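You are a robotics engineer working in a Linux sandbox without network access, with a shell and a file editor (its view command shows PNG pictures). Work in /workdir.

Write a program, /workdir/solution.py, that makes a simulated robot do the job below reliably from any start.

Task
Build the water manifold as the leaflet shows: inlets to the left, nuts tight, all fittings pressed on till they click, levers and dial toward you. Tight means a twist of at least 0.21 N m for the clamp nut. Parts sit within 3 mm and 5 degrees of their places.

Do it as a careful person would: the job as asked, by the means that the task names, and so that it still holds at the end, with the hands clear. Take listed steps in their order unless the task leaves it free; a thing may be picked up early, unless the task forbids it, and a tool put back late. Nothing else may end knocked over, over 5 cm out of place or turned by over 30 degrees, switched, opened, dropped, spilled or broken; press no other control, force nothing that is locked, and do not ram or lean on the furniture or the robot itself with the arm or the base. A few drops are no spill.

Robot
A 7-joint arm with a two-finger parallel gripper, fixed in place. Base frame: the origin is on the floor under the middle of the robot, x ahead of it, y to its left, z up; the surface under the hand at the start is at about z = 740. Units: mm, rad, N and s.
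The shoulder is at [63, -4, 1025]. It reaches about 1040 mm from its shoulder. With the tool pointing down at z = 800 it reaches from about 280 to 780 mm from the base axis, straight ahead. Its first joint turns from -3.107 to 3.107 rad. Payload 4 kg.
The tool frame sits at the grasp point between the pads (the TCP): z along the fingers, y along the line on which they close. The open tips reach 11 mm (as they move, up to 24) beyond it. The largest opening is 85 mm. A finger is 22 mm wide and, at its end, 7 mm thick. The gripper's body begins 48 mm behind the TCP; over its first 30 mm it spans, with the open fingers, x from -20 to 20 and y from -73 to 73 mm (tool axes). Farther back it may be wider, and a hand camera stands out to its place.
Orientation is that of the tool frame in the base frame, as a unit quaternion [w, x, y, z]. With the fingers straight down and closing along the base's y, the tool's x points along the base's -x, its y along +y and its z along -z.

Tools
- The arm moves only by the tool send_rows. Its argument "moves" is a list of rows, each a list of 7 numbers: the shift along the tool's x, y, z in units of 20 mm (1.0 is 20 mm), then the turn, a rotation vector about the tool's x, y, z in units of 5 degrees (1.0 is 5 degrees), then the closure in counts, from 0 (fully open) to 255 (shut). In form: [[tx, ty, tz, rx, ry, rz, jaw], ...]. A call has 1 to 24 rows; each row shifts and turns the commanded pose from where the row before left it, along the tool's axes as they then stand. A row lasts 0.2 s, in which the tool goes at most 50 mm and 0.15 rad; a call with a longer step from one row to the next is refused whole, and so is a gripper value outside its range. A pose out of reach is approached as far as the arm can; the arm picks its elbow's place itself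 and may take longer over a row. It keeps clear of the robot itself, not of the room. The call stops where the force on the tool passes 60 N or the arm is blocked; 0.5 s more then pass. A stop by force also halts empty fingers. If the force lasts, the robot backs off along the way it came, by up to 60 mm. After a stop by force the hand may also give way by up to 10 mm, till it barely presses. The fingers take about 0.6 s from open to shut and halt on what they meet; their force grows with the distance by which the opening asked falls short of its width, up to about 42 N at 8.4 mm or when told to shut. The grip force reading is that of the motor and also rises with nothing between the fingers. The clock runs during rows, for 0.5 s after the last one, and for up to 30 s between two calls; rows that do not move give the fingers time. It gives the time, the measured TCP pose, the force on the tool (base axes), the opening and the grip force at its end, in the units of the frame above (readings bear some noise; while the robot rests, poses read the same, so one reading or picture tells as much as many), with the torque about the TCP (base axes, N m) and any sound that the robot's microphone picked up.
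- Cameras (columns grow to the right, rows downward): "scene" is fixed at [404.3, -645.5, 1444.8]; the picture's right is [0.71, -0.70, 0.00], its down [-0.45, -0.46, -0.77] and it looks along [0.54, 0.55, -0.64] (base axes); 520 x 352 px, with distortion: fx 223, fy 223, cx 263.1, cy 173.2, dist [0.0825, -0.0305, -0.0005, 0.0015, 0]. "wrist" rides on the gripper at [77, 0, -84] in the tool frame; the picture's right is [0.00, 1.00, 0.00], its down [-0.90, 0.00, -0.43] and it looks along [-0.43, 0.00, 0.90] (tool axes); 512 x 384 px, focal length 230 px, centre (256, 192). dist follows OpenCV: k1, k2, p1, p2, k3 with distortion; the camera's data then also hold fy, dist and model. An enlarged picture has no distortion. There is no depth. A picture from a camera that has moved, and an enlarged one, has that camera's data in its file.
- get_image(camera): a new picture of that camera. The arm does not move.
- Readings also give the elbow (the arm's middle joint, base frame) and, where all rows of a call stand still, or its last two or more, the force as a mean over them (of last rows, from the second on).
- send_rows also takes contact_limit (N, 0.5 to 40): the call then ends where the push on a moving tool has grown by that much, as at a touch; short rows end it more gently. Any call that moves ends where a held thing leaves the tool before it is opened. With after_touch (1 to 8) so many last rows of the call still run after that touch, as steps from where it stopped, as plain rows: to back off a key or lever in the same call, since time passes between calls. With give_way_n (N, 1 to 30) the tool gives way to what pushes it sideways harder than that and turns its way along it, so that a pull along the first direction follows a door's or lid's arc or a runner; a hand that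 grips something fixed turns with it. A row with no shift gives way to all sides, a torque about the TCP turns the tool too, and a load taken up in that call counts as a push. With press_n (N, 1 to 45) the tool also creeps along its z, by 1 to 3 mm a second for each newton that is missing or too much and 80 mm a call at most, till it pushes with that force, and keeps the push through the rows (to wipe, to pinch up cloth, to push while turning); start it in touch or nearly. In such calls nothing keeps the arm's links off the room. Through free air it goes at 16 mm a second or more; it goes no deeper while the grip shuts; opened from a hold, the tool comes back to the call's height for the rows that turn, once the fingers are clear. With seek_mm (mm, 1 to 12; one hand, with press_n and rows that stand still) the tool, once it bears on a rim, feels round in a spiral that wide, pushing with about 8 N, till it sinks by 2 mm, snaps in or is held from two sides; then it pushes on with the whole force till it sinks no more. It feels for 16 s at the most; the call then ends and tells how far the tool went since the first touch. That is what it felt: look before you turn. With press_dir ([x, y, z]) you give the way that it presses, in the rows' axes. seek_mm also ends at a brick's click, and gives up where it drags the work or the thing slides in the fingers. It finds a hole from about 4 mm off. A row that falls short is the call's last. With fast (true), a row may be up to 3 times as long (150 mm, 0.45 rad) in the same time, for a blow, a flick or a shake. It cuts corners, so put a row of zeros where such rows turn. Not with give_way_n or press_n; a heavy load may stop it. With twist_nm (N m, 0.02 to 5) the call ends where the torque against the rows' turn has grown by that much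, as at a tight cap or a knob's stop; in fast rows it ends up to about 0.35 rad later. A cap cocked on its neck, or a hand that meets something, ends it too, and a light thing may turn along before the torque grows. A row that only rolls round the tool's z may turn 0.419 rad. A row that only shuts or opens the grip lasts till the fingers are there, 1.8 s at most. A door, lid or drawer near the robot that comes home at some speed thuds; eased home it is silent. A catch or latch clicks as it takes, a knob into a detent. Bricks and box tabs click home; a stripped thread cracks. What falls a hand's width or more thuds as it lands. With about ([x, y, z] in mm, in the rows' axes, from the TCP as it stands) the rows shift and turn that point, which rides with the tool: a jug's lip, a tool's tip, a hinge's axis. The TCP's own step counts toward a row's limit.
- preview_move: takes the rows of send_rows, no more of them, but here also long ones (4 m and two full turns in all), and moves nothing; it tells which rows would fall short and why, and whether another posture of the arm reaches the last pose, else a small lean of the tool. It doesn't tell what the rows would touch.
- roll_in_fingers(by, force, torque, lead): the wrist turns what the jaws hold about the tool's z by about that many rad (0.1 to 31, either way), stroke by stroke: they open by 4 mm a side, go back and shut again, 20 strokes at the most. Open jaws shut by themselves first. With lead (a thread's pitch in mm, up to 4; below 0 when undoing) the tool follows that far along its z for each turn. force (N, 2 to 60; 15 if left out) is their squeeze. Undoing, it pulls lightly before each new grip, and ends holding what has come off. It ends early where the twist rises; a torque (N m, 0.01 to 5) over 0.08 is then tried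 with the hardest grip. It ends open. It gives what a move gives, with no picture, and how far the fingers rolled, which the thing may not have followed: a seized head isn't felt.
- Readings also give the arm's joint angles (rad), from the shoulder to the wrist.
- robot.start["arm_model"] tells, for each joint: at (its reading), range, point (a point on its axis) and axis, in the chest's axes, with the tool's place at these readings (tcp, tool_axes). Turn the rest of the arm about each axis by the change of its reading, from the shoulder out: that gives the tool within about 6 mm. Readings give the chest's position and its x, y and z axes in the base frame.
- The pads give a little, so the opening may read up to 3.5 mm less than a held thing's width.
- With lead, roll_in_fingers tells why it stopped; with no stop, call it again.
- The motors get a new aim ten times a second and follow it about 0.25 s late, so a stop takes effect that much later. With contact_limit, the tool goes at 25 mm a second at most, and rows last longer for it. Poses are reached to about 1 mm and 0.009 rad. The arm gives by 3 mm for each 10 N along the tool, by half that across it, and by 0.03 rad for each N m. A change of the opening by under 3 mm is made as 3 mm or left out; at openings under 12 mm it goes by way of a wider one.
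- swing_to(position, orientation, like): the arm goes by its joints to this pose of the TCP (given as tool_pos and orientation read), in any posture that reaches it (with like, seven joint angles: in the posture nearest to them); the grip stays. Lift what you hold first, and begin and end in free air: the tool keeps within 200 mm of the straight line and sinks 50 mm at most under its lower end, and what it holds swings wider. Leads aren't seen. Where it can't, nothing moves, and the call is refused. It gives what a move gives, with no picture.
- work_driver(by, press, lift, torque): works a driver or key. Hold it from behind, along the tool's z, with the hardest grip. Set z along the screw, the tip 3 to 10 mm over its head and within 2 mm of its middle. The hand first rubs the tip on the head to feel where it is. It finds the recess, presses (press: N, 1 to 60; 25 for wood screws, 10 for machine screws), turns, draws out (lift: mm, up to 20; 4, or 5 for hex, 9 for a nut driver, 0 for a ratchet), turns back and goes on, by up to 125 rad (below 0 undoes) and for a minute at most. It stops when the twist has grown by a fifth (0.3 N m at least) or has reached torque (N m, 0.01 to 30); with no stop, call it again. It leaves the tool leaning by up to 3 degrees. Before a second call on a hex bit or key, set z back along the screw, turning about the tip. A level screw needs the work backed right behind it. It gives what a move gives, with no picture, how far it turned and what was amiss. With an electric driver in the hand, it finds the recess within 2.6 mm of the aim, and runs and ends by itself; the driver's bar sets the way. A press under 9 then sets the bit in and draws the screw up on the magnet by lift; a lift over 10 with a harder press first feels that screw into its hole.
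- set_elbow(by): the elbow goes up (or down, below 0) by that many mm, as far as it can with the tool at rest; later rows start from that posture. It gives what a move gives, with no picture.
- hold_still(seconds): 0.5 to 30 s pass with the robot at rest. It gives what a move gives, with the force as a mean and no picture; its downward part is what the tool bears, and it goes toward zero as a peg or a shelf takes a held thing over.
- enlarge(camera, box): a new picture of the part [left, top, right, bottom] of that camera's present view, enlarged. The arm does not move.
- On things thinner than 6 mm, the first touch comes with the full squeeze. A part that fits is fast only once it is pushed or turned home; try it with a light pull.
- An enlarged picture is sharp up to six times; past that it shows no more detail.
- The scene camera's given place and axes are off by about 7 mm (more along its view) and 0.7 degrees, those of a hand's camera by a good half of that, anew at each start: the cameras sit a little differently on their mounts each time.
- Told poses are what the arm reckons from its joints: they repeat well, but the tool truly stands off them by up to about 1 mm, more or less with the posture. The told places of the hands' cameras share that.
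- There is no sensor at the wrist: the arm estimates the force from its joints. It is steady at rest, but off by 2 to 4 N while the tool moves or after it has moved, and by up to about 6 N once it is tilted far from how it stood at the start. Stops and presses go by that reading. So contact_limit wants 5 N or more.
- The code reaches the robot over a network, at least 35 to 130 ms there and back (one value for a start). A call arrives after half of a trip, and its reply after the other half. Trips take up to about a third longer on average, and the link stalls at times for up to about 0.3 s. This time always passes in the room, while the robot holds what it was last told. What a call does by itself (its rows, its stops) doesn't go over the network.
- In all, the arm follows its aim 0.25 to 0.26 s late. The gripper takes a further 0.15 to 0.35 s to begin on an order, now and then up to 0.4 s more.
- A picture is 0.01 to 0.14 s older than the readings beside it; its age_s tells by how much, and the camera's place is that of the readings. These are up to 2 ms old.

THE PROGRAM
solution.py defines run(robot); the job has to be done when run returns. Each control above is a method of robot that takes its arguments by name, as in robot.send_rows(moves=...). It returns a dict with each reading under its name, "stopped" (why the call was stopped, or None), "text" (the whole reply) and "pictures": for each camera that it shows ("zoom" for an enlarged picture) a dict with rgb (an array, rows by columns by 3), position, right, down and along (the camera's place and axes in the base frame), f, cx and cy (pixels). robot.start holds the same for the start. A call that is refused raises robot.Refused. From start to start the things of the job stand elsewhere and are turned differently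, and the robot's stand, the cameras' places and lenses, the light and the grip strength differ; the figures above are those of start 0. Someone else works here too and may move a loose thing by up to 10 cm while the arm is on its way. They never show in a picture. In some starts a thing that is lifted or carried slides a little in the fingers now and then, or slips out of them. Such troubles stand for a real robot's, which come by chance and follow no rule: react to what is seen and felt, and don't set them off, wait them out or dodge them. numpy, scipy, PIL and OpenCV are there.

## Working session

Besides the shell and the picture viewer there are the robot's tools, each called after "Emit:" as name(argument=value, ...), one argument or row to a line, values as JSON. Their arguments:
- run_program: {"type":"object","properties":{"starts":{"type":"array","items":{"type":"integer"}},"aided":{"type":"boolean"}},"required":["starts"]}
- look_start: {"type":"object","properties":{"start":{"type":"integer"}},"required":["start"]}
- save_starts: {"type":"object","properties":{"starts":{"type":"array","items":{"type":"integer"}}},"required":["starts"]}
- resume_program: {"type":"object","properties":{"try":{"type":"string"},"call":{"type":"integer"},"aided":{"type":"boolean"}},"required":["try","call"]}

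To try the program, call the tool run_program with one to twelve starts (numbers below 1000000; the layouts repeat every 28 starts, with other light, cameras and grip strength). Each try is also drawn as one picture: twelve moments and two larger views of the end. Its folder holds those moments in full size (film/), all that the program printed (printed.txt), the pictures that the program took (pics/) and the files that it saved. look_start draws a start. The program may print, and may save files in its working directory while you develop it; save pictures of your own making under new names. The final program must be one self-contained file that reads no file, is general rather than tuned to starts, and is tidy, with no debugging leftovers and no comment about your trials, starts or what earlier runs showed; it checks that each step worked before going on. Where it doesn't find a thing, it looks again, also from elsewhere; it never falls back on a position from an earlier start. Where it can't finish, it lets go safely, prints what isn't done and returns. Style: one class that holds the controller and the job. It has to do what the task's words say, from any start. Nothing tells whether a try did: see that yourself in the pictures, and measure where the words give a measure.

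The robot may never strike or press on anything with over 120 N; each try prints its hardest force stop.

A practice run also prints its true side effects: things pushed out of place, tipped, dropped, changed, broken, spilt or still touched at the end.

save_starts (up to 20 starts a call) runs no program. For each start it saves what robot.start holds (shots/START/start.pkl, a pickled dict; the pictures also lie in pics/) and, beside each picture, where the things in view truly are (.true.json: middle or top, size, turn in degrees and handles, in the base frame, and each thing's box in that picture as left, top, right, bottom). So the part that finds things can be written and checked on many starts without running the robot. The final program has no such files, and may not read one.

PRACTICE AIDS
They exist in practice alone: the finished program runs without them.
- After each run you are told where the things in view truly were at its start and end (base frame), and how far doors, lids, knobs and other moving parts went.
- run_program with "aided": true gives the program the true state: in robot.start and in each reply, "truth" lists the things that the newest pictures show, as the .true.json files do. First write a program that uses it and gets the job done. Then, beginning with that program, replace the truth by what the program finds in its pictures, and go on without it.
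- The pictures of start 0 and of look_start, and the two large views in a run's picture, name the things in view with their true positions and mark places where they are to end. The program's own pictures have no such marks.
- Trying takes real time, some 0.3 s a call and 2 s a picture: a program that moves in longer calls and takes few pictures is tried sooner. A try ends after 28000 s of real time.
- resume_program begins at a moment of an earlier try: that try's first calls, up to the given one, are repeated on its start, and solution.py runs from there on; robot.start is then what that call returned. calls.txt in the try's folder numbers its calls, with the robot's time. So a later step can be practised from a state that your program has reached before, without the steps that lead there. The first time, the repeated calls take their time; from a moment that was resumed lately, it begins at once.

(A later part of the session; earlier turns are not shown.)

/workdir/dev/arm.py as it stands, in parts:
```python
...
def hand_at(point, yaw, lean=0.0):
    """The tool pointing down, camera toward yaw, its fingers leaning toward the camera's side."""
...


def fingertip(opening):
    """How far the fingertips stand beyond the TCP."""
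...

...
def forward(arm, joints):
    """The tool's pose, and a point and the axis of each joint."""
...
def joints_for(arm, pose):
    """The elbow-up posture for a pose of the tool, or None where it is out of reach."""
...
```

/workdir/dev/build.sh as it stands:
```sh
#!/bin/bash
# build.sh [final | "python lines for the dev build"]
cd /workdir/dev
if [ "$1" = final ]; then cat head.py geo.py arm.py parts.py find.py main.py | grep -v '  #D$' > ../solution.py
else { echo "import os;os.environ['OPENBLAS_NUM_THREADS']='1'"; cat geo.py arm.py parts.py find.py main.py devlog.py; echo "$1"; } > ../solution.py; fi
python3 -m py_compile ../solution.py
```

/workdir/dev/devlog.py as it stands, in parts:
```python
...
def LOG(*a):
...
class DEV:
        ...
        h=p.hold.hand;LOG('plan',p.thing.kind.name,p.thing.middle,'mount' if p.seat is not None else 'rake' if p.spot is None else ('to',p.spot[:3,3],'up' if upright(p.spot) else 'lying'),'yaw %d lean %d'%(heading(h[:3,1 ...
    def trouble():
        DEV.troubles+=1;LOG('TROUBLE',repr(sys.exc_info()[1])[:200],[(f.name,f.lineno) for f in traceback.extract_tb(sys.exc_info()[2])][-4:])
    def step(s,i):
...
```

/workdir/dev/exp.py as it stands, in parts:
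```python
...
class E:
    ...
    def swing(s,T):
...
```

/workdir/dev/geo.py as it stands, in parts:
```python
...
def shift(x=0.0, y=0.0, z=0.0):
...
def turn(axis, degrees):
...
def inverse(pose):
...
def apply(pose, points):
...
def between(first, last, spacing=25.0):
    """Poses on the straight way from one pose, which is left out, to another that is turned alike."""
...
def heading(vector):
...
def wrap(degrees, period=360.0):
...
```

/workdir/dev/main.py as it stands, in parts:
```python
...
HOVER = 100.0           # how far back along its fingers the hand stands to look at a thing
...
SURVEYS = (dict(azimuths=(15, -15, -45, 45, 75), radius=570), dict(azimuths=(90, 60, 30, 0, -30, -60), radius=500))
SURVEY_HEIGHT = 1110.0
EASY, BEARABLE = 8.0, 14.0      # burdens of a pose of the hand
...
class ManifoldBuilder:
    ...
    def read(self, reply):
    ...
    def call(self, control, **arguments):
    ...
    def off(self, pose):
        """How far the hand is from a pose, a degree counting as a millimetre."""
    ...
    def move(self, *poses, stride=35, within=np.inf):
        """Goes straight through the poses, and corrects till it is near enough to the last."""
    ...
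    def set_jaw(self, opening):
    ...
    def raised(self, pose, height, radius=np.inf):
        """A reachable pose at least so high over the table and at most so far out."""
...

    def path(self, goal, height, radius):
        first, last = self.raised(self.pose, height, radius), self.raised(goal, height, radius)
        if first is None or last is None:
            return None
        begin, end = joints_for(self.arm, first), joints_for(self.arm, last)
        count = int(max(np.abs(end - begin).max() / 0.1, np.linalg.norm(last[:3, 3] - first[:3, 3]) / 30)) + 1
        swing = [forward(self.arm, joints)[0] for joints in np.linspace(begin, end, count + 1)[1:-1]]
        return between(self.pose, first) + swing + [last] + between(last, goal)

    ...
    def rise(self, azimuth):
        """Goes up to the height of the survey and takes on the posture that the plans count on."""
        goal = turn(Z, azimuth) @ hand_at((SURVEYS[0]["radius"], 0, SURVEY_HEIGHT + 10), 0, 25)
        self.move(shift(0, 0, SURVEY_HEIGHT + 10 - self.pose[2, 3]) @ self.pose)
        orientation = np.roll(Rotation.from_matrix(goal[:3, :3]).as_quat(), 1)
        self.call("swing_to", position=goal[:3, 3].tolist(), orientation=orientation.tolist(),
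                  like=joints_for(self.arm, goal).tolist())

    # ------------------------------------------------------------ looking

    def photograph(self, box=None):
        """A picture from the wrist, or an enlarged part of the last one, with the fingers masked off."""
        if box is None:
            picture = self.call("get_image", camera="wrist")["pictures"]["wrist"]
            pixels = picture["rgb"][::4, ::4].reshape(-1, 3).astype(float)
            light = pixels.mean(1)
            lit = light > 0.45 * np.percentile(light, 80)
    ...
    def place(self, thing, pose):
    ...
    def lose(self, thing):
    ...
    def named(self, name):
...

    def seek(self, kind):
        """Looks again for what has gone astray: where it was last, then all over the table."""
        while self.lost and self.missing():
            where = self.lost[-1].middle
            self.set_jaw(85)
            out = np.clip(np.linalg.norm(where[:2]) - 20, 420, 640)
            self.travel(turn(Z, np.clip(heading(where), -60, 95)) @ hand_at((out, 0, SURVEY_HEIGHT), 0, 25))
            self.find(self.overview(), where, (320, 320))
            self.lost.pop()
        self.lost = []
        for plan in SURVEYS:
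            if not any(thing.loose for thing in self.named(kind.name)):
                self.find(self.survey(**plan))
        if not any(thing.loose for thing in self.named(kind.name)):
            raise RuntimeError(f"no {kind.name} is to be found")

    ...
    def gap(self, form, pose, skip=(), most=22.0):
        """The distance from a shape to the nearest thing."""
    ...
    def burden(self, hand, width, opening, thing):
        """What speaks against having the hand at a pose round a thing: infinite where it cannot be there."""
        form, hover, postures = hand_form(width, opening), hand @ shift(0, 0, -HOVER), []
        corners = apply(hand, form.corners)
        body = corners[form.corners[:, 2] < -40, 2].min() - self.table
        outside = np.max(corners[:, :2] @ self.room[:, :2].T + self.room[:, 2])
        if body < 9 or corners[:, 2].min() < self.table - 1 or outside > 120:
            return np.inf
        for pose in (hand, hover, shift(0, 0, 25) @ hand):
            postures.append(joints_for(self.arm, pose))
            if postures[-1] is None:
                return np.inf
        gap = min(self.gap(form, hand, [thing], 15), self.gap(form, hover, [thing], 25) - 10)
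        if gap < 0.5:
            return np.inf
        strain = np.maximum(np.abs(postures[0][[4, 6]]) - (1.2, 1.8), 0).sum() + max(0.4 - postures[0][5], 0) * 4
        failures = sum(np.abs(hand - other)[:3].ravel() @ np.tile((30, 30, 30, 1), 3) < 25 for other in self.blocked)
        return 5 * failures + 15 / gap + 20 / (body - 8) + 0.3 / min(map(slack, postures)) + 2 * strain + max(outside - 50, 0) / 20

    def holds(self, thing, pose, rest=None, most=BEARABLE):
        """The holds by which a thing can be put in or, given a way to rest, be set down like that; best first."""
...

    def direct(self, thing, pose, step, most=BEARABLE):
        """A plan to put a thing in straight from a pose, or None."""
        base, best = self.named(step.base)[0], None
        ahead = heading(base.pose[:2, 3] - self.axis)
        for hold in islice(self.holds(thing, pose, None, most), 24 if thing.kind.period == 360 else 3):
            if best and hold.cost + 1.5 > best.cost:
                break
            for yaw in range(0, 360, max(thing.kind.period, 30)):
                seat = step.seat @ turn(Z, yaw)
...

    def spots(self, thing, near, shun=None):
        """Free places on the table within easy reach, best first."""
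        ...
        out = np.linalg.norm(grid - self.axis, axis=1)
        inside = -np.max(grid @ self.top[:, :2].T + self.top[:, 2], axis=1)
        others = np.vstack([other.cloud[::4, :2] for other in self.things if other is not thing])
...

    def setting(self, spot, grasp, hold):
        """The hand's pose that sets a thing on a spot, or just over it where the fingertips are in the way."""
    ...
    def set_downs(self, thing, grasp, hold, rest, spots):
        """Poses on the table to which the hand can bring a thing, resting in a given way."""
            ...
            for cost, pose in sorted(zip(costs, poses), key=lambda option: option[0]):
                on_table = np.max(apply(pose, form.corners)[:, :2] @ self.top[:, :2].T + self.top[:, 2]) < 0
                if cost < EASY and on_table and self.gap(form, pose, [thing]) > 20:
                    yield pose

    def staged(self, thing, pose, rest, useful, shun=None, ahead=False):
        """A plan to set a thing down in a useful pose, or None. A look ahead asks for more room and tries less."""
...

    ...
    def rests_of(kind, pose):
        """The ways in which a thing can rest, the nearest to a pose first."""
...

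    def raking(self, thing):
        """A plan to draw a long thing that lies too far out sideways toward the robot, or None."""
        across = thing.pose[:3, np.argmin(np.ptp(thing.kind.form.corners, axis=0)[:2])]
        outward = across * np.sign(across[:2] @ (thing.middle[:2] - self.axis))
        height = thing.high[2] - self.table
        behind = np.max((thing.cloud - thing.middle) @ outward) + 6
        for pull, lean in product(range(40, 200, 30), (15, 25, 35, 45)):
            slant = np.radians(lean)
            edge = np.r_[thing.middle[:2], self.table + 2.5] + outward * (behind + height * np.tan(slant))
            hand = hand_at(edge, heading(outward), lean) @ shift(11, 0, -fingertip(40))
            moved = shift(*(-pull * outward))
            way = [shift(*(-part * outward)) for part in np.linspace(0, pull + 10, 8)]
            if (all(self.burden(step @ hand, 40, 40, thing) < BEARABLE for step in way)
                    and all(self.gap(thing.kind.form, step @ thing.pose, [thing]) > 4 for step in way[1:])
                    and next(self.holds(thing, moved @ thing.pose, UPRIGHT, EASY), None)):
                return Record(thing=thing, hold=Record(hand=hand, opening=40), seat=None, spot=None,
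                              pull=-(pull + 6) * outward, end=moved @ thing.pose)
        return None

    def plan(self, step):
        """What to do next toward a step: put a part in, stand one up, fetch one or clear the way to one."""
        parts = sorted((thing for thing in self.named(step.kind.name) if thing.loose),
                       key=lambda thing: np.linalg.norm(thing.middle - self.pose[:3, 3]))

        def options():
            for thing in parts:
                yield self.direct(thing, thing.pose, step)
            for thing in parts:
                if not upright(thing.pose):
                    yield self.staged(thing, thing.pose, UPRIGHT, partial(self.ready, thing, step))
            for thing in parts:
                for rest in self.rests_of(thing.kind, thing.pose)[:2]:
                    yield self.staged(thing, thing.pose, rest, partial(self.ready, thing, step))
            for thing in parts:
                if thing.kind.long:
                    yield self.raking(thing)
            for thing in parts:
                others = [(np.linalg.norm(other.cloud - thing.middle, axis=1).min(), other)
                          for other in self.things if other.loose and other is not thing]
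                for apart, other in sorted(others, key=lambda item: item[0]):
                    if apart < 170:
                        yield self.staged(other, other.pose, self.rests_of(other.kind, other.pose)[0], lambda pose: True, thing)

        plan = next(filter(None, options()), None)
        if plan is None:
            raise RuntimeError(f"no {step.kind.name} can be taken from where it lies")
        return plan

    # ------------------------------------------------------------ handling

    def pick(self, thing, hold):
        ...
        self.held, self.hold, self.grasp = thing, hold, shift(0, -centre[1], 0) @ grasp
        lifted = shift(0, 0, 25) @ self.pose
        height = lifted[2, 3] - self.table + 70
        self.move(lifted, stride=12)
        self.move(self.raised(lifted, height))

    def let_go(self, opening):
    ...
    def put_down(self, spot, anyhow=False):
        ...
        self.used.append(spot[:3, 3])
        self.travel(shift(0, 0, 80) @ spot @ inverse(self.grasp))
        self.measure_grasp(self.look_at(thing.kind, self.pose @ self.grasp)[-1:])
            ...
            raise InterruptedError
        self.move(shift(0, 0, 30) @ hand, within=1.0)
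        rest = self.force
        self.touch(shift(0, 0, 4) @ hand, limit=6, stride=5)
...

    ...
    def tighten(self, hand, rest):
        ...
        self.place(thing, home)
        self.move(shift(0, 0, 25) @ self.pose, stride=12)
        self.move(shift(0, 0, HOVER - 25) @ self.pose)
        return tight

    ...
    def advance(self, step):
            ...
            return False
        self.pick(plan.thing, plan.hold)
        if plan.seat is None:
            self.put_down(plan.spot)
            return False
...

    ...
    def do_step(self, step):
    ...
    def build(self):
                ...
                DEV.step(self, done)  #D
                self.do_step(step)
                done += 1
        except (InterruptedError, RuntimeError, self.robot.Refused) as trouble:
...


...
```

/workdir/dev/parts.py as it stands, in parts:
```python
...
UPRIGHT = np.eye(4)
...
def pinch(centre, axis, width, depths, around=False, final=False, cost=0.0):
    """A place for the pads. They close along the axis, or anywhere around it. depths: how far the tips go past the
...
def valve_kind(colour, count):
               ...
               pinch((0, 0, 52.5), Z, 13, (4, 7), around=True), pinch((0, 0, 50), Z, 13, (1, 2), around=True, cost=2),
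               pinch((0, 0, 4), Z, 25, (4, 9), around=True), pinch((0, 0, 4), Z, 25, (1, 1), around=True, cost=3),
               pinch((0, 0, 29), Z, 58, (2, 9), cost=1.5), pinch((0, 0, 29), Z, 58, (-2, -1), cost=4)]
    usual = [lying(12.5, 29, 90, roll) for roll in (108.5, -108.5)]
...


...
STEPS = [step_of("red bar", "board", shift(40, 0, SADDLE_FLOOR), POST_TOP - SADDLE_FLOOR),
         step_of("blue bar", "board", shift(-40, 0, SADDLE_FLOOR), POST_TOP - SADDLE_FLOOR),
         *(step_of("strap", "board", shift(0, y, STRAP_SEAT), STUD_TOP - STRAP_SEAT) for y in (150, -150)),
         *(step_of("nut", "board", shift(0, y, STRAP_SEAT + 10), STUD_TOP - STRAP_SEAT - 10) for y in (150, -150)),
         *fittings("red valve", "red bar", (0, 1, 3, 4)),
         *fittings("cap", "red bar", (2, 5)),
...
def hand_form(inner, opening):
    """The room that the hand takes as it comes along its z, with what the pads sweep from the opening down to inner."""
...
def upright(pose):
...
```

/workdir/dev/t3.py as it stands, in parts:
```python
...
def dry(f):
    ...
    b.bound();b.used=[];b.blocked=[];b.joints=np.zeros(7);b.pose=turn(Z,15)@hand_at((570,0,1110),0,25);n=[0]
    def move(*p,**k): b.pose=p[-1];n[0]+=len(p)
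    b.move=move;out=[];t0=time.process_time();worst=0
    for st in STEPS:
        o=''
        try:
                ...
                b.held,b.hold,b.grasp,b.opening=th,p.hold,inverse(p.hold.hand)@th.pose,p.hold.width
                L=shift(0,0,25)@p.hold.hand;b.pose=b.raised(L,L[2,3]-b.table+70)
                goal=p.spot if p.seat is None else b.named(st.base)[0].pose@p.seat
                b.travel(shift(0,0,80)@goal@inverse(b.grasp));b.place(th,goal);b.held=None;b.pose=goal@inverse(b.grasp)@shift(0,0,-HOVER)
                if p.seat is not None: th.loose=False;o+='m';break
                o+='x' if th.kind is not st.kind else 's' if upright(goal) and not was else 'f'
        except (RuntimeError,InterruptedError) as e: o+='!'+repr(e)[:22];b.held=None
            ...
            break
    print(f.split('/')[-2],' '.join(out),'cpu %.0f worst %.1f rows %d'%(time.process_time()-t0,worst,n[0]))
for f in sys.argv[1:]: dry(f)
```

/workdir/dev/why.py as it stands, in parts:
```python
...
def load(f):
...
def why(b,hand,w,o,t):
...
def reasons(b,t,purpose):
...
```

```bash
cd /workdir && cat > /tmp/e.py <<'E'
import sys;sys.path.insert(0,'dev');from ed import *
cut('main.py','    def path(self','    # ------------------------------------------------------------ looking','''    def swing(self, first, last):
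        """Poses from one to another. The tool turns as the joints would turn it, and goes straight where it can."""
        begin, end, offset = joints_for(self.arm, first), joints_for(self.arm, last), last[:3, 3] - first[:3, 3]
        parts = np.linspace(0, 1, int(max(np.abs(end - begin).max() / 0.1, np.linalg.norm(offset) / 30)) + 2)
        joints = begin + np.outer(parts, end - begin)
        curved = [forward(self.arm, posture)[0] for posture in joints]
        straight = [shift(*(first[:3, 3] + part * offset - pose[:3, 3])) @ pose for part, pose in zip(parts, curved)]
        postures = [joints_for(self.arm, pose) for pose in straight]
        if any(posture is None for posture in postures) or np.abs(postures - joints).max() > 0.6:
            return curved
        return straight

    def room_at(self, pose):
        """How clear of the table and the things on it the hand and what it holds are at a pose."""
        width = int(self.opening) + 1
        bodies = [(hand_form(width, width), pose)] + ([(self.held.kind.form, pose @ self.grasp)] if self.held else [])
        lowest = min(apply(at, form.corners)[:, 2].min() for form, at in bodies)
        return min((lowest - self.table) / 2.5, *(self.gap(form, at, [self.held]) for form, at in bodies))

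    def path(self, goal):
        """The lowest way up, across and down to a pose that keeps clear of everything."""
        tight = min(3, self.room_at(self.pose) - 2, self.room_at(goal) - 2)
        for least, radius, height in product((15, 5), (np.inf, 480), (0, 65, 90, 115, 150, 200, 260, 370)):
            first, last = self.raised(self.pose, height, radius), self.raised(goal, height, radius)
            if first is not None and last is not None and min(self.room_at(first), self.room_at(last)) >= least:
                up, across, down = between(self.pose, first), self.swing(first, last), between(last, goal)
                if (all(self.room_at(pose) >= least for pose in across)
                        and all(self.room_at(pose) >= tight for pose in up + down)):
                    return up + across + [last] + down
        LOG("NOPATH", tight, goal[:3, 3])  #D
        self.blocked.append(goal)
        raise InterruptedError

    def travel(self, goal):
        """Goes to a pose with the elbow up."""
        posture = joints_for(self.arm, self.pose)
        if abs(self.joints[2]) > 1.5 or posture is not None and np.abs(self.joints - posture).max() > 1.3:
            LOG("AWRY", self.joints)  #D
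            self.rise(np.clip(heading(self.pose[:3, 3]), -15, 45))
        self.move(*self.path(goal), stride=48)
        if abs(self.joints[2]) > 0.7 or self.off(goal) > 6:
            self.call("set_elbow", by=150)
            self.move(goal)
        if self.off(goal) > 6:
            self.blocked.append(goal)
            raise InterruptedError

    def rise(self, azimuth):
        """Goes up to the height of the survey and takes on the posture that the plans count on."""
        goal = turn(Z, azimuth) @ hand_at((SURVEYS[0]["radius"], 0, SURVEY_HEIGHT + 10), 0, 25)
        above = self.raised(self.pose, SURVEY_HEIGHT + 10 - self.table, SURVEYS[0]["radius"])
        self.move(shift(0, 0, SURVEY_HEIGHT + 10 - self.pose[2, 3]) @ self.pose if above is None else above)
        orientation = np.roll(Rotation.from_matrix(goal[:3, :3]).as_quat(), 1)
        self.call("swing_to", position=goal[:3, 3].tolist(), orientation=orientation.tolist(),
                  like=joints_for(self.arm, goal).tolist())

''')
cut('main.py','    def raking(self','    def plan(self','''    def raking(self, thing):
        """A plan to draw a thing with the fingertips to where it can be taken, or None."""
        outward, form = heading(thing.middle[:2] - self.axis), thing.kind.form
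        along = heading(thing.pose[:3, np.argmax(np.ptp(form.corners, axis=0))])
        yaws = along + np.array((90, -90)) if thing.kind.long else outward + np.arange(0, 360, 30)
        opening = 40 if thing.kind.long else 14
        touching = min(4, self.gap(form, thing.pose, [thing]) - 0.5)
        for yaw, pull in product(sorted(yaws, key=lambda yaw: abs(wrap(yaw - outward))), range(40, 200, 30)):
            back = turn(Z, yaw)[:3, 0]
            way = [shift(*(-part * back)) for part in np.linspace(0, pull + 10, 8)]
            end = shift(*(-pull * back)) @ thing.pose
            if (self.inset(apply(end, form.middle)) < 40 and abs(wrap(yaw - outward)) > 30
                    or any(self.gap(form, step @ thing.pose, [thing]) < touching for step in way[1:])
                    or next(self.holds(thing, end, end, EASY), None) is None):
                continue
            for lean in (15, 0, 25, 35, 45):
                slant = back + np.tan(np.radians(lean)) * Z
                foot = np.r_[thing.middle[:2], thing.low[2] + 2.5]
                edge = foot + back * (np.max((thing.cloud - foot) @ slant) + 6)
                hand = hand_at(edge, yaw, lean) @ shift(11, 0, -fingertip(opening))
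                if all(self.burden(step @ hand, opening, opening, thing) < BEARABLE for step in way):
                    return Record(thing=thing, hold=Record(hand=hand, opening=opening), seat=None, spot=None,
                                  pull=-(pull + 6) * back, end=end)
        return None

''')
sub('main.py',[
('''                if thing.kind.long:
                    yield self.raking(thing)
''','''                yield self.raking(thing)
'''),
('''        lifted = shift(0, 0, 25) @ self.pose
        height = lifted[2, 3] - self.table + 70
        self.move(lifted, stride=12)
        self.move(self.raised(lifted, height))
''','''        self.move(shift(0, 0, 25) @ self.pose, stride=12)
'''),
("self.travel(shift(0, 0, 80) @ spot @ inverse(self.grasp))","self.travel(shift(0, 0, 42) @ self.setting(spot, self.grasp, self.hold))"),
("        self.move(shift(0, 0, 30) @ hand, within=1.0)\n","        self.move(shift(0, 0, 22) @ hand, within=1.0)\n"),
('''    def seek(self, kind):''','''    def inset(self, points):
        """How far points lie inside the known table top."""
        return -np.max(points[..., :2] @ self.top[:, :2].T + self.top[:, 2], axis=-1)

    def seek(self, kind):'''),
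("inside = -np.max(grid @ self.top[:, :2].T + self.top[:, 2], axis=1)","inside = self.inset(grid)"),
('''                on_table = np.max(apply(pose, form.corners)[:, :2] @ self.top[:, :2].T + self.top[:, 2]) < 0
                if cost < EASY and on_table and''','''                if cost < EASY and self.inset(apply(pose, form.corners)).min() > 0 and'''),
("failures = sum(np.abs(hand - other)[:3].ravel() @ np.tile((30, 30, 30, 1), 3) < 25 for other in self.blocked)",
 "failures = sum(np.abs(hand - other)[:3].sum(0) @ (30, 30, 30, 0.15) < 25 for other in self.blocked)"),
])
sub('parts.py',[
('''pinch((0, 0, 4), Z, 25, (4, 9), around=True), pinch((0, 0, 4), Z, 25, (1, 1), around=True, cost=3),
               pinch((0, 0, 29), Z, 58, (2, 9), cost=1.5), pinch((0, 0, 29), Z, 58, (-2, -1), cost=4)]''',
'''pinch((0, 0, 4), Z, 25, (4, 9), around=True, cost=1), pinch((0, 0, 4), Z, 25, (1, 1), around=True, cost=4),
               pinch((0, 0, 29), Z, 58, (2, 9), cost=-1), pinch((0, 0, 29), Z, 58, (-2, -1), cost=3)]'''),
])
E
python3 /tmp/e.py; dev/build.sh; python3 - <<'E'
s=open('/workdir/dev/t3.py').read()
s=s.replace("b.pose=b.raised(L,L[2,3]-b.table+70)","b.pose=L").replace("b.travel(shift(0,0,80)@goal@inverse(b.grasp))","b.travel(shift(0,0,42 if p.seat is None else 80)@b.setting(goal,b.grasp,b.hold))")
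s=s.replace("def move(*p,**k): b.pose=p[-1];n[0]+=len(p)","H=[]\n    def move(*p,**k):\n        b.pose=p[-1];n[0]+=len(p);q=joints_for(b.arm,b.pose);b.joints=q if q is not None else np.zeros(7)\n        if b.held and not upright(b.held.pose): H.append(max(apply(x@b.grasp,b.held.kind.form.middle)[2] for x in p)-b.table)")
s=s.replace("b.pose=goal@inverse(b.grasp)@shift(0,0,-HOVER)","move(goal@inverse(b.grasp)@shift(0,0,-HOVER))").replace("b.pose=L","move(L);H.pop() if b.held and not upright(b.held.pose) else 0").replace("n[0]=[0]","n=[0]")
s=s.replace("worst,n[0]))","worst,n[0]),np.percentile(H or [0],(10,50,90,100)).round())").replace("n=[0]\n","n=[0];b.joints=joints_for(b.arm,b.pose)\n")
s=s.replace("'s' if upright(goal) and not was else 'f'","'s' if upright(goal) and not was else 'F' if p.hold.width==58 else 'f'")
open('/workdir/dev/t3.py','w').write(s)
E
timeout 560 python3 dev/t3.py /workdir/runs/027_start{1,10,11,6,7,13}/state0.pkl
```

```text
027_start1 m m fm xxRfm m fm sm sm sm Fsm m m sm sm Fsm Fsm Fsm fsm cpu 13 worst 0.8 rows 1781 [ 53.  78. 134. 243.]
027_start10 m m m fm m m fsm Fsm Fsm Fsm m fm sm sm fsm Fsm Fsm fsm cpu 16 worst 1.6 rows 1770 [ 53.  78. 111. 133.]
027_start11 m m m m m m sm sm Fsm Fsm m fm fsm fsm Fsm Fsm Fsm sm cpu 13 worst 1.2 rows 1726 [ 53.  79. 207. 243.]
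027_start6 m m m Rfm m fm sm fsm Fsm Fsm m fm sm Fsm Fsm Fsm fsm sm cpu 16 worst 0.9 rows 1736 [ 53.  80. 145. 243.]
027_start7 m m m m m m sm fsm Fsm Fsm m m sm sm fsm Fsm Fsm sm cpu 11 worst 1.2 rows 1586 [ 53.  97. 132. 185.]
027_start13 m m m fm m fm sm sm sm fsm m fm sm sm sm sm Fsm sm cpu 9 worst 0.4 rows 1641 [ 74.  78.  99. 246.]
```

```bash
cd /workdir && cat > /tmp/e.py <<'E'
import sys;sys.path.insert(0,'dev');from ed import *
sub('main.py',[('''        self.pick(plan.thing, plan.hold)
''','''        self.pick(plan.thing, plan.hold)
        DEV.drop(self)  #D
'''),
('''                self.do_step(step)
''','''                if DEV.stress and DEV.tolerant(self, step): continue  #D
                self.do_step(step)
''')])
sub('devlog.py',[('''    def trouble():''','''    stress=0;rng=None;dropped=0
    def drop(s):
        if DEV.rng is None: DEV.rng=np.random.default_rng(int(abs(s.named('board')[0].pose[1,3])*100))
        r=DEV.rng;t=s.held
        if DEV.dropped>=1 or r.random()>DEV.stress*(.35 if 'valve' in t.kind.name else 1): return
        DEV.dropped+=1;B=s.named('board')[0].pose;over=r.random()<.4 and 'bar' not in t.kind.name
        for _ in range(30):
            p=apply(B,(r.uniform(-80,80),r.uniform(-170,170),0)) if over else t.middle+np.r_[r.uniform(-60,60,2),0]
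            if s.inset(p)<70 and not over: continue
            for h in (50,80,110,140,170):
                g=shift(*(np.r_[p[:2],s.table+h]-apply(s.pose@s.grasp,t.kind.form.middle)))@s.pose@turn(Y if not t.kind.long else X,r.uniform(-35,35))
                if joints_for(s.arm,g) is not None and s.room_at(g)>10: break
            else: continue
            s.travel(g);s.held=None;s.place(t,s.pose@s.grasp);s.set_jaw(min(85,s.hold.width+25));s.call('hold_still',seconds=1);s.lose(t);LOG('FORCED',t.kind.name,'board' if over else 'table',t.middle)
            raise InterruptedError
    def tolerant(s,step):
        DEV.dropped=0
        try: s.do_step(step)
        except RuntimeError:
            DEV.trouble()
            if 'bar' in step.kind.name: raise
        return True
    def trouble():''')])
E
python3 /tmp/e.py; dev/build.sh "DEV.stress=.7"; cat > /tmp/c5.py <<'E'
exec(open('/workdir/dev/why.py').read())
np.set_printoptions(precision=1,suppress=True)
b=load('/workdir/runs/027_start11/state9.pkl')
for i in range(3):
    t0=time.time();p=b.plan(STEPS[9]);print(p.thing.kind.name,p.thing.middle,p.spot is not None,getattr(p,'pull',None),time.time()-t0)
    b.place(p.thing,p.spot if p.spot is not None else p.end)
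for name,k,rests in (('nut',4,[1]),('cap',10,[1,2]),('red bar',0,[1,2]),('gauge',17,[1,2])):
  for r in rests:
    for yaw in (0,70,200):
        b=load('/workdir/runs/027_start13/state%d.pkl'%k);T=[t for t in b.named(name) if t.loose];t=T[0];b.things=[x for x in b.things if not any(x is y for y in T[1:])]
        if 'bar' in name: t=b.named('blue bar')[0];k=1;yaw=yaw//100*90+4;b.things=[x for x in b.things if x.kind.name!='red bar']
        b.place(t,shift(*t.middle[:2],b.table)@turn(Z,yaw)@t.kind.rests[r]);o='';t0=time.time()
        try:
            for i in range(5):
                p=b.plan(STEPS[k])
                if p.seat is not None: o+='m';break
                o+='R' if p.spot is None else 'x' if p.thing is not t else 'u' if upright(p.spot) else 'l';b.place(p.thing,p.spot if p.spot is not None else p.end)
        except RuntimeError: o+='!'
        print(name,r,yaw,o,'%.0f'%(time.time()-t0))
        if 'bar' in name: k=0
E
timeout 560 python3 /tmp/c5.py
```

```text
red valve [746.1 550.5 750.3] True None 1.1661508083343506
red valve [660.  320.  750.1] True None 0.15684914588928223
red valve [600.  360.  768.6] False None 0.061516523361206055Traceback (most recent call last):
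  File "/tmp/c5.py", line 6, in <module>
    b.place(p.thing,p.spot if p.spot is not None else p.end)
                                                      ^^^^^
AttributeError: 'types.SimpleNamespace' object has no attribute 'end'
```

```bash
cd /workdir && sed -i 's/^for i in range(3):/for i in range(0):/' /tmp/c5.py && timeout 560 python3 /tmp/c5.py | tr '\n' ';'; tail -5 runs/027_start11/log.txt | cut -c1-150
```

```text
nut 1 0 lum 1;nut 1 70 Rlum 1;nut 1 200 um 0;cap 1 0 lum 1;cap 1 70 lum 1;cap 1 200 um 1;cap 2 0 lum 16;cap 2 70 RRRlu 62;cap 2 200 lum 17;red bar 1 4 ! 4;red bar 1 4 ! 4;red bar 1 184 x! 10;red bar 2 4 x! 9;red bar 2 4 x! 10;red bar 2 184 ! 4;gauge 1 0 lum 0;gauge 1 70 um 0;gauge 1 200 um 0;gauge 2 0 m 0;gauge 2 70 m 0;gauge 2 200 m 0;#440 1027s p88 pick cap 24.80 [0.2 0.0 -0.2 -0.1 -0.0 0.1]
#445 1032s p90 grasp cap [0.9 0.9 0.3 0.1 -0.2 -0.1] 0.96
#450 1039s p90 down [-0.0 -0.1 -0.1] [0.3 -0.1 -0.4] [-1.1 0.9 0.3]
#453 1043s p90 TROUBLE RuntimeError('no red valve can be taken from where it lies') ((build 1631) (do_step 1608) (advance 1575) (plan 1332))
#454 1053s p90 end
```

```bash
cd /workdir && cat > /tmp/c7.py <<'E'
exec(open('/workdir/dev/why.py').read())
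np.set_printoptions(precision=1,suppress=True)
for r in (1,2):
    b=load('/workdir/runs/027_start13/state0.pkl');t=b.named('blue bar')[0];b.things=[x for x in b.things if x.kind.name!='red bar']
    b.place(t,shift(*t.middle[:2],b.table)@turn(Z,4)@t.kind.rests[r]);print(t.pose[:3,2],reasons(b,t,'stand'),reasons(b,t,'fetch'))
    for h in islice(b.holds(t,t.pose,UPRIGHT),4):
        S=list(b.set_downs(t,inverse(h.hand)@t.pose,h,UPRIGHT,list(islice(b.spots(t,t.middle),14))));print(h.centre,h.opening,'%.1f'%h.cost,len(S))
E
timeout 200 python3 /tmp/c7.py
```

```text
[1.  0.1 0. ] {'ik': 20, 'ikhover': 4} {'ik': 28, 'ok2': 4, 'self': 32, 'ok3': 4, 'ikhover': 4}
[1.  0.1 0. ] {'ik': 20, 'ikhover': 4} {'ok2': 4, 'ik': 28, 'self': 32, 'ok3': 4, 'ikhover': 4}
```

```bash
cd /workdir && sed -i 's/turn(Z,4)/turn(Z,184)/' /tmp/c7.py && cat >> /tmp/c7.py <<'E'
    for h in islice(b.holds(t,t.pose,UPRIGHT),1):
        g=inverse(h.hand)@t.pose;C=collections.Counter()
        for sp in islice(b.spots(t,t.middle),14):
            for yaw in range(0,360,30):
                p=shift(*sp,b.table)@turn(Z,yaw)@shift(0,-13);w=why(b,b.setting(p,g,h),h.width,h.opening,t)
                C[w+(' in%d gap%d'%(b.inset(apply(p,t.kind.form.corners)).min()>0,b.gap(t.kind.form,p,[t])>20) if w[:2]=='ok' else '')]+=1
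        print(C)
E
timeout 200 python3 /tmp/c7.py
```

```text
[-1.  -0.1  0. ] {'ik': 24} {'ok2': 4, 'ik': 30, 'ok4': 4, 'self': 32, 'ikhover': 2}
[-1.  -0.1  0. ] {'ik': 24} {'ik': 30, 'ok2': 4, 'self': 32, 'ok4': 4, 'ikhover': 2}
```

```bash
cd /workdir && cat > /tmp/c7.py <<'E'
exec(open('/workdir/dev/why.py').read())
np.set_printoptions(precision=1,suppress=True)
b=load('/workdir/runs/027_start13/state0.pkl')
for r in (380,480,570,680,780):
    print(r,[(l,None if (q:=joints_for(b.arm,hand_at((r,0,770),0,l))) is None else round(q[5],1)) for l in (-35,-25,0,15,25,35,45,55,65)])
E
timeout 200 python3 /tmp/c7.py
```

```text
380 [(-35, np.float64(1.2)), (-25, np.float64(1.0)), (0, np.float64(0.3)), (15, None), (25, None), (35, None), (45, None), (55, None), (65, None)]
480 [(-35, np.float64(1.4)), (-25, np.float64(1.2)), (0, np.float64(0.5)), (15, None), (25, None), (35, None), (45, None), (55, None), (65, None)]
570 [(-35, np.float64(1.8)), (-25, np.float64(1.4)), (0, np.float64(0.7)), (15, np.float64(0.3)), (25, None), (35, None), (45, None), (55, None), (65, None)]
680 [(-35, None), (-25, None), (0, np.float64(1.0)), (15, np.float64(0.5)), (25, np.float64(0.2)), (35, None), (45, None), (55, None), (65, None)]
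780 [(-35, None), (-25, None), (0, np.float64(1.4)), (15, np.float64(0.8)), (25, np.float64(0.4)), (35, np.float64(0.1)), (45, None), (55, None), (65, None)]
```

```bash
cd /workdir && cat > /tmp/c7.py <<'E'
exec(open('/workdir/dev/why.py').read())
np.set_printoptions(precision=1,suppress=True)
for s in (13,14,16):
    b=load('/workdir/runs/027_start%d/state0.pkl'%s);t=b.named('blue bar')[0];b.things=[x for x in b.things if x.kind.name!='red bar']
    b.place(t,shift(*t.middle[:2],b.table)@turn(Z,4)@t.kind.rests[1]);rest=t.kind.rests[1]
    for h in islice(b.holds(t,t.pose,rest),1):
        S=list(b.set_downs(t,inverse(h.hand)@t.pose,h,rest,list(islice(b.spots(t,t.middle),40))))
        print(s,len(S),[(p[:2,3].round(),round(heading(p[:3,2])),len(list(b.holds(t,p,UPRIGHT)))) for p in S[:12]])
E
timeout 200 python3 /tmp/c7.py
```

```text
13 1 [(array([557., -33.]), 0, 2)]
14 15 [(array([ 617., -153.]), 0, 0), (array([617., -93.]), 0, 0), (array([ 617., -213.]), 0, 0), (array([ 663., -187.]), 180, 8), (array([617., -33.]), 0, 0), (array([ 597., -273.]), 0, 0), (array([ 643., -247.]), 180, 12), (array([597.,  27.]), 0, 0), (array([ 597., -333.]), 0, 0), (array([ 643., -307.]), 180, 12), (array([ 557., -193.]), 0, 0), (array([ 603., -167.]), 180, 4)]
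16 3 [(array([617., 107.]), 0, 0), (array([617.,  47.]), 0, 0), (array([597., -13.]), 0, 0)]
```

```bash
cd /workdir && cat > /tmp/e.py <<'E'
import sys;sys.path.insert(0,'dev');from ed import *
cut('main.py','        def options():','        plan = next(filter','''        def options():
            for thing in parts:
                yield self.direct(thing, thing.pose, step)
            for thing in parts:
                if not upright(thing.pose):
                    yield self.staged(thing, thing.pose, UPRIGHT, partial(self.ready, thing, step))
            for thing in parts:
                for rest in self.rests_of(thing.kind, thing.pose)[:2]:
                    yield self.staged(thing, thing.pose, rest, partial(self.ready, thing, step))
            for thing, rest in product(parts, step.kind.rests):
                if rest[2, 2] > thing.pose[2, 2] + 0.5:
                    yield self.staged(thing, thing.pose, rest)
            for thing in parts:
                if not self.within_reach(thing, thing.pose):
                    yield self.raking(thing)
            for thing in parts:
                others = [(np.linalg.norm(other.cloud - thing.middle, axis=1).min(), other)
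                          for other in self.things if other.loose and other is not thing]
                for apart, other in sorted(others, key=lambda item: item[0]):
                    if apart < 170:
                        yield self.staged(other, other.pose, self.rests_of(other.kind, other.pose)[0], shun=thing)
            for thing in parts:
                yield self.staged(thing, thing.pose, self.rests_of(thing.kind, thing.pose)[0])

''')
sub('main.py',[("def staged(self, thing, pose, rest, useful, shun=None, ahead=False):","def staged(self, thing, pose, rest, useful=lambda pose: True, shun=None, ahead=False):"),
("or next(self.holds(thing, end, end, EASY), None) is None):","or not self.within_reach(thing, end)):"),
('''    def direct(self, thing''','''    def within_reach(self, thing, pose):
        return next(self.holds(thing, pose, pose, EASY), None) is not None

    def direct(self, thing''')])
E
python3 /tmp/e.py; dev/build.sh "DEV.stress=.7"; timeout 300 python3 /tmp/c5.py | tr '\n' ';'
```

```text
nut 1 0 lum 1;nut 1 70 Rlum 1;nut 1 200 um 0;cap 1 0 lum 1;cap 1 70 lum 1;cap 1 200 um 1;cap 2 0 lum 15;cap 2 70 llum 32;cap 2 200 lum 17;red bar 1 4 lxxxx 28;red bar 1 4 lxxxx 27;red bar 1 184 xllll 29;red bar 2 4 xllll 24;red bar 2 4 xllll 24;red bar 2 184 lxlll 29;gauge 1 0 lum 0;gauge 1 70 um 0;gauge 1 200 um 0;gauge 2 0 m 0;gauge 2 70 m 0;gauge 2 200 m 0;
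```

Emit:
run_program(
  starts=[20,21,22,23,24,25],
)

```text
start 20: the program ran to its end; ended at 1885 s after 1249 calls; force stops 0; side effects: mf hot5 on the floor; mf cold3 on the floor; picture: runs/028_start20/film.png
truly, at the start (base frame, mm): red manifold bar middle [417.0, 563.0, 762.0], turned -51.0 degrees; blue manifold bar middle [385.0, 496.0, 762.0], turned -46.0 degrees; clamp strap middle [190.0, 781.0, 745.0], turned -138.0 degrees; clamp strap middle [655.0, 393.0, 745.0], turned 178.0 degrees; red push-fit valve middle [132.0, 449.0, 751.0], turned -170.0 degrees; red push-fit valve middle [18.0, 724.0, 751.0], turned 39.0 degrees; white stop cap middle [-17.0, 651.0, 753.0], turned 22.0 degrees; red push-fit valve middle [23.0, 832.0, 751.0], turned 110.0 degrees; red push-fit valve middle [123.0, 581.0, 751.0], turned -168.0 degrees; white stop cap middle [136.0, 664.0, 753.0], turned -90.0 degrees; blue push-fit valve middle [549.0, 207.0, 751.0], turned 138.0 degrees; blue push-fit valve middle [717.0, 150.0, 751.0], turned -133.0 degrees; blue push-fit valve middle [660.0, 208.0, 751.0], turned -107.0 degrees; pressure gauge middle [413.0, 172.0, 751.0], turned -49.0 degrees; blue push-fit valve middle [485.0, 276.0, 753.0], turned -59.0 degrees; blue push-fit valve middle [573.0, 128.0, 751.0], turned -131.0 degrees
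truly, at the end (base frame, mm): red manifold bar middle [345.0, 434.0, 786.0], turned -45.0 degrees; blue manifold bar middle [288.0, 376.0, 786.0], turned -45.0 degrees; clamp strap middle [425.0, 456.0, 772.0], turned -120.0 degrees; clamp strap middle [220.0, 502.0, 795.0], turned -135.0 degrees; red push-fit valve middle [303.0, 467.0, 822.0], turned -44.0 degrees; red push-fit valve middle [272.0, 498.0, 822.0], turned -45.0 degrees; white stop cap middle [339.0, 440.0, 806.0], turned 127.0 degrees; red push-fit valve middle [396.0, 373.0, 822.0], turned -45.0 degrees; red push-fit valve middle [365.0, 404.0, 822.0], turned -44.0 degrees; blue push-fit valve middle [370.0, 285.0, 822.0], turned -46.0 degrees; blue push-fit valve middle [340.0, 316.0, 822.0], turned -45.0 degrees; blue push-fit valve middle [247.0, 409.0, 822.0], turned -45.0 degrees; pressure gauge middle [-1507.0, 665.0, 18.0], turned -15.0 degrees; blue push-fit valve middle [216.0, 441.0, 822.0], turned -45.0 degrees; blue push-fit valve middle [278.0, 378.0, 822.0], turned -45.0 degrees; clamp nut middle [403.0, 305.0, 766.0], turned 122.0 degrees
troubles 15 calls 1249 t 1885 cpu 84 wall 1639

start 21: the program ran to its end; ended at 1179 s after 448 calls; force stops 0; side effects: none; picture: runs/028_start21/film.png
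truly, at the start (base frame, mm): red manifold bar middle [545.0, 410.0, 762.0], turned 134.0 degrees; blue manifold bar middle [505.0, 378.0, 762.0], turned -45.0 degrees; clamp strap middle [26.0, 563.0, 745.0], turned -46.0 degrees; clamp strap middle [865.0, 151.0, 745.0], turned 56.0 degrees; red push-fit valve middle [205.0, 367.0, 751.0], turned -18.0 degrees; red push-fit valve middle [112.0, 562.0, 751.0], turned 134.0 degrees; white stop cap middle [62.0, 676.0, 753.0], turned 27.0 degrees; red push-fit valve middle [248.0, 637.0, 751.0], turned -143.0 degrees; red push-fit valve middle [289.0, 553.0, 751.0], turned -64.0 degrees; white stop cap middle [428.0, 718.0, 753.0], turned -62.0 degrees; blue push-fit valve middle [496.0, 56.0, 751.0], turned 109.0 degrees; blue push-fit valve middle [733.0, 240.0, 751.0], turned -140.0 degrees; blue push-fit valve middle [641.0, 5.0, 751.0], turned -102.0 degrees; pressure gauge middle [699.0, 68.0, 751.0], turned -135.0 degrees; blue push-fit valve middle [652.0, 162.0, 751.0], turned -26.0 degrees; blue push-fit valve middle [722.0, -69.0, 751.0], turned -113.0 degrees
truly, at the end (base frame, mm): red manifold bar middle [416.0, 362.0, 786.0], turned -45.0 degrees; blue manifold bar middle [359.0, 306.0, 786.0], turned -45.0 degrees; clamp strap middle [291.0, 431.0, 795.0], turned -135.0 degrees; clamp strap middle [503.0, 219.0, 795.0], turned 45.0 degrees; red push-fit valve middle [205.0, 367.0, 751.0], turned -18.0 degrees; red push-fit valve middle [112.0, 562.0, 751.0], turned 134.0 degrees; white stop cap middle [62.0, 676.0, 753.0], turned 27.0 degrees; red push-fit valve middle [248.0, 637.0, 751.0], turned -143.0 degrees; red push-fit valve middle [289.0, 553.0, 751.0], turned -64.0 degrees; white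 stop cap middle [428.0, 718.0, 753.0], turned -62.0 degrees; blue push-fit valve middle [496.0, 56.0, 751.0], turned 109.0 degrees; blue push-fit valve middle [732.0, 240.0, 751.0], turned -142.0 degrees; blue push-fit valve middle [641.0, 5.0, 751.0], turned -102.0 degrees; pressure gauge middle [699.0, 68.0, 751.0], turned -135.0 degrees; blue push-fit valve middle [652.0, 162.0, 751.0], turned -26.0 degrees; blue push-fit valve middle [722.0, -69.0, 751.0], turned -113.0 degrees
troubles 285 calls 448 t 1178 cpu 471 wall 1216

start 22: the program ran to its end; ended at 90 s after 44 calls; force stops 0; side effects: none; picture: runs/028_start22/film.png
truly, at the start (base frame, mm): red manifold bar middle [492.0, 577.0, 762.0], turned -36.0 degrees; blue manifold bar middle [491.0, 463.0, 762.0], turned -43.0 degrees; clamp strap middle [284.0, 749.0, 745.0], turned -28.0 degrees; clamp strap middle [743.0, 431.0, 745.0], turned 52.0 degrees; red push-fit valve middle [213.0, 694.0, 751.0], turned 162.0 degrees; red push-fit valve middle [53.0, 634.0, 751.0], turned 44.0 degrees; white stop cap middle [153.0, 462.0, 753.0], turned -30.0 degrees; red push-fit valve middle [234.0, 359.0, 751.0], turned 10.0 degrees; red push-fit valve middle [96.0, 711.0, 751.0], turned 79.0 degrees; white stop cap middle [146.0, 590.0, 753.0], turned -4.0 degrees; blue push-fit valve middle [449.0, 216.0, 753.0], turned -128.0 degrees; blue push-fit valve middle [712.0, 108.0, 751.0], turned -139.0 degrees; blue push-fit valve middle [817.0, 181.0, 751.0], turned 130.0 degrees; pressure gauge middle [631.0, 31.0, 751.0], turned -18.0 degrees; blue push-fit valve middle [730.0, 203.0, 751.0], turned -115.0 degrees; blue push-fit valve middle [533.0, 129.0, 751.0], turned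 -102.0 degrees
truly, at the end (base frame, mm): red manifold bar middle [492.0, 577.0, 762.0], turned -36.0 degrees; blue manifold bar middle [491.0, 463.0, 762.0], turned -43.0 degrees; clamp strap middle [284.0, 749.0, 745.0], turned -28.0 degrees; clamp strap middle [743.0, 431.0, 745.0], turned 52.0 degrees; red push-fit valve middle [213.0, 694.0, 751.0], turned 162.0 degrees; red push-fit valve middle [53.0, 634.0, 751.0], turned 44.0 degrees; white stop cap middle [153.0, 462.0, 753.0], turned -30.0 degrees; red push-fit valve middle [234.0, 359.0, 751.0], turned 10.0 degrees; red push-fit valve middle [96.0, 711.0, 751.0], turned 79.0 degrees; white stop cap middle [146.0, 590.0, 753.0], turned -4.0 degrees; blue push-fit valve middle [449.0, 216.0, 753.0], turned -128.0 degrees; blue push-fit valve middle [712.0, 108.0, 751.0], turned -139.0 degrees; blue push-fit valve middle [817.0, 181.0, 751.0], turned 130.0 degrees; pressure gauge middle [631.0, 31.0, 751.0], turned -18.0 degrees; blue push-fit valve middle [730.0, 203.0, 751.0], turned -115.0 degrees; blue push-fit valve middle [533.0, 129.0, 751.0], turned -102.0 degrees
Not finished: no red bar can be taken from where it lies. Still to be put in: red bar, blue bar, strap, strap, nut, nut, red valve, red valve, red valve, red valve, cap, cap, blue valve, blue valve, blue valve, blue valve, blue valve, gauge
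troubles 2 calls 44 t 89 cpu 23 wall 79

start 23: the program ran to its end; ended at 10 s after 3 calls; force stops 0; side effects: none; picture: runs/028_start23/film.png
truly, at the start (base frame, mm): red manifold bar middle [525.0, 491.0, 762.0], turned -43.0 degrees; blue manifold bar middle [402.0, 489.0, 762.0], turned -45.0 degrees; clamp strap middle [293.0, 773.0, 745.0], turned -96.0 degrees; clamp strap middle [748.0, 232.0, 745.0], turned -142.0 degrees; red push-fit valve middle [104.0, 742.0, 751.0], turned 74.0 degrees; red push-fit valve middle [285.0, 255.0, 751.0], turned 119.0 degrees; white stop cap middle [99.0, 432.0, 753.0], turned -98.0 degrees; red push-fit valve middle [171.0, 579.0, 751.0], turned 98.0 degrees; red push-fit valve middle [184.0, 379.0, 751.0], turned 151.0 degrees; white stop cap middle [18.0, 682.0, 753.0], turned -29.0 degrees; blue push-fit valve middle [593.0, 58.0, 751.0], turned 24.0 degrees; blue push-fit valve middle [679.0, 109.0, 751.0], turned 157.0 degrees; blue push-fit valve middle [557.0, 228.0, 751.0], turned 171.0 degrees; pressure gauge middle [648.0, 281.0, 751.0], turned 89.0 degrees; blue push-fit valve middle [786.0, 62.0, 751.0], turned 44.0 degrees; blue push-fit valve middle [357.0, 179.0, 751.0], turned 69.0 degrees
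truly, at the end (base frame, mm): red manifold bar middle [525.0, 491.0, 762.0], turned -43.0 degrees; blue manifold bar middle [402.0, 489.0, 762.0], turned -45.0 degrees; clamp strap middle [293.0, 773.0, 745.0], turned -96.0 degrees; clamp strap middle [748.0, 232.0, 745.0], turned -142.0 degrees; red push-fit valve middle [104.0, 742.0, 751.0], turned 74.0 degrees; red push-fit valve middle [285.0, 255.0, 751.0], turned 119.0 degrees; white stop cap middle [99.0, 432.0, 753.0], turned -98.0 degrees; red push-fit valve middle [171.0, 579.0, 751.0], turned 98.0 degrees; red push-fit valve middle [184.0, 379.0, 751.0], turned 151.0 degrees; white stop cap middle [18.0, 682.0, 753.0], turned -29.0 degrees; blue push-fit valve middle [593.0, 58.0, 751.0], turned 24.0 degrees; blue push-fit valve middle [679.0, 109.0, 751.0], turned 157.0 degrees; blue push-fit valve middle [557.0, 228.0, 751.0], turned 171.0 degrees; pressure gauge middle [648.0, 281.0, 751.0], turned 89.0 degrees; blue push-fit valve middle [786.0, 62.0, 751.0], turned 44.0 degrees; blue push-fit valve middle [357.0, 179.0, 751.0], turned 69.0 degrees
Not finished: the arm was stopped. Still to be put in: red bar, blue bar, strap, strap, nut, nut, red valve, red valve, red valve, red valve, cap, cap, blue valve, blue valve, blue valve, blue valve, blue valve, gauge
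troubles 1 calls 3 t 10 cpu 0 wall 5

start 24: the program ran to its end; ended at 62 s after 33 calls; force stops 0; side effects: none; picture: runs/028_start24/film.png
truly, at the start (base frame, mm): red manifold bar middle [583.0, 415.0, 762.0], turned -43.0 degrees; blue manifold bar middle [468.0, 411.0, 762.0], turned -46.0 degrees; clamp strap middle [297.0, 725.0, 745.0], turned 131.0 degrees; clamp strap middle [822.0, 195.0, 745.0], turned 84.0 degrees; red push-fit valve middle [375.0, 194.0, 751.0], turned 130.0 degrees; red push-fit valve middle [265.0, 272.0, 751.0], turned -63.0 degrees; white stop cap middle [109.0, 656.0, 753.0], turned -39.0 degrees; red push-fit valve middle [123.0, 728.0, 751.0], turned -47.0 degrees; red push-fit valve middle [196.0, 552.0, 751.0], turned -84.0 degrees; white stop cap middle [55.0, 477.0, 753.0], turned -173.0 degrees; blue push-fit valve middle [585.0, 157.0, 751.0], turned 74.0 degrees; blue push-fit valve middle [331.0, 237.0, 751.0], turned -171.0 degrees; blue push-fit valve middle [560.0, -8.0, 751.0], turned -62.0 degrees; pressure gauge middle [412.0, 144.0, 751.0], turned -161.0 degrees; blue push-fit valve middle [801.0, 46.0, 751.0], turned -33.0 degrees; blue push-fit valve middle [500.0, 91.0, 751.0], turned -106.0 degrees
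truly, at the end (base frame, mm): red manifold bar middle [583.0, 415.0, 762.0], turned -43.0 degrees; blue manifold bar middle [468.0, 411.0, 762.0], turned -46.0 degrees; clamp strap middle [297.0, 725.0, 745.0], turned 131.0 degrees; clamp strap middle [822.0, 195.0, 745.0], turned 84.0 degrees; red push-fit valve middle [375.0, 194.0, 751.0], turned 130.0 degrees; red push-fit valve middle [265.0, 272.0, 751.0], turned -63.0 degrees; white stop cap middle [109.0, 656.0, 753.0], turned -39.0 degrees; red push-fit valve middle [123.0, 728.0, 751.0], turned -47.0 degrees; red push-fit valve middle [196.0, 552.0, 751.0], turned -84.0 degrees; white stop cap middle [55.0, 477.0, 753.0], turned -173.0 degrees; blue push-fit valve middle [585.0, 157.0, 751.0], turned 74.0 degrees; blue push-fit valve middle [331.0, 237.0, 751.0], turned -171.0 degrees; blue push-fit valve middle [560.0, -8.0, 751.0], turned -62.0 degrees; pressure gauge middle [412.0, 144.0, 751.0], turned -161.0 degrees; blue push-fit valve middle [801.0, 46.0, 751.0], turned -33.0 degrees; blue push-fit valve middle [500.0, 91.0, 751.0], turned -106.0 degrees
Not finished: the arm was stopped. Still to be put in: red bar, blue bar, strap, strap, nut, nut, red valve, red valve, red valve, red valve, cap, cap, blue valve, blue valve, blue valve, blue valve, blue valve, gauge
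troubles 1 calls 33 t 61 cpu 8 wall 45

start 25: the program ran to its end; ended at 4981 s after 3750 calls; force stops 0; side effects: none; picture: runs/028_start25/film.png
truly, at the start (base frame, mm): red manifold bar middle [540.0, 431.0, 762.0], turned -40.0 degrees; blue manifold bar middle [470.0, 404.0, 762.0], turned -45.0 degrees; clamp strap middle [206.0, 602.0, 745.0], turned 155.0 degrees; clamp strap middle [630.0, 53.0, 745.0], turned -15.0 degrees; red push-fit valve middle [309.0, 638.0, 751.0], turned 103.0 degrees; red push-fit valve middle [94.0, 512.0, 751.0], turned -107.0 degrees; white stop cap middle [266.0, 757.0, 753.0], turned 76.0 degrees; red push-fit valve middle [119.0, 692.0, 751.0], turned 64.0 degrees; red push-fit valve middle [303.0, 265.0, 751.0], turned 174.0 degrees; white stop cap middle [213.0, 504.0, 753.0], turned -140.0 degrees; blue push-fit valve middle [531.0, 172.0, 751.0], turned -60.0 degrees; blue push-fit valve middle [368.0, 173.0, 751.0], turned -144.0 degrees; blue push-fit valve middle [758.0, 293.0, 751.0], turned -85.0 degrees; pressure gauge middle [723.0, 175.0, 751.0], turned 112.0 degrees; blue push-fit valve middle [718.0, -28.0, 751.0], turned -28.0 degrees; blue push-fit valve middle [433.0, 89.0, 751.0], turned 39.0 degrees
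truly, at the end (base frame, mm): red manifold bar middle [415.0, 363.0, 786.0], turned -45.0 degrees; blue manifold bar middle [358.0, 306.0, 786.0], turned -45.0 degrees; clamp strap middle [161.0, 541.0, 745.0], turned 60.0 degrees; clamp strap middle [291.0, 432.0, 795.0], turned 45.0 degrees; red push-fit valve middle [435.0, 334.0, 822.0], turned -45.0 degrees; red push-fit valve middle [466.0, 303.0, 822.0], turned -46.0 degrees; white stop cap middle [300.0, 409.0, 762.0], turned 141.0 degrees; red push-fit valve middle [342.0, 427.0, 822.0], turned -45.0 degrees; red push-fit valve middle [373.0, 396.0, 822.0], turned -46.0 degrees; white stop cap middle [409.0, 369.0, 806.0], turned -156.0 degrees; blue push-fit valve middle [531.0, 172.0, 751.0], turned -60.0 degrees; blue push-fit valve middle [285.0, 371.0, 822.0], turned -45.0 degrees; blue push-fit valve middle [316.0, 340.0, 822.0], turned -44.0 degrees; pressure gauge middle [383.0, 282.0, 827.0], turned -45.0 degrees; blue push-fit valve middle [718.0, -28.0, 751.0], turned -28.0 degrees; blue push-fit valve middle [265.0, 533.0, 751.0], turned -166.0 degrees
troubles 86 calls 3750 t 4981 cpu 746 wall 4508
```

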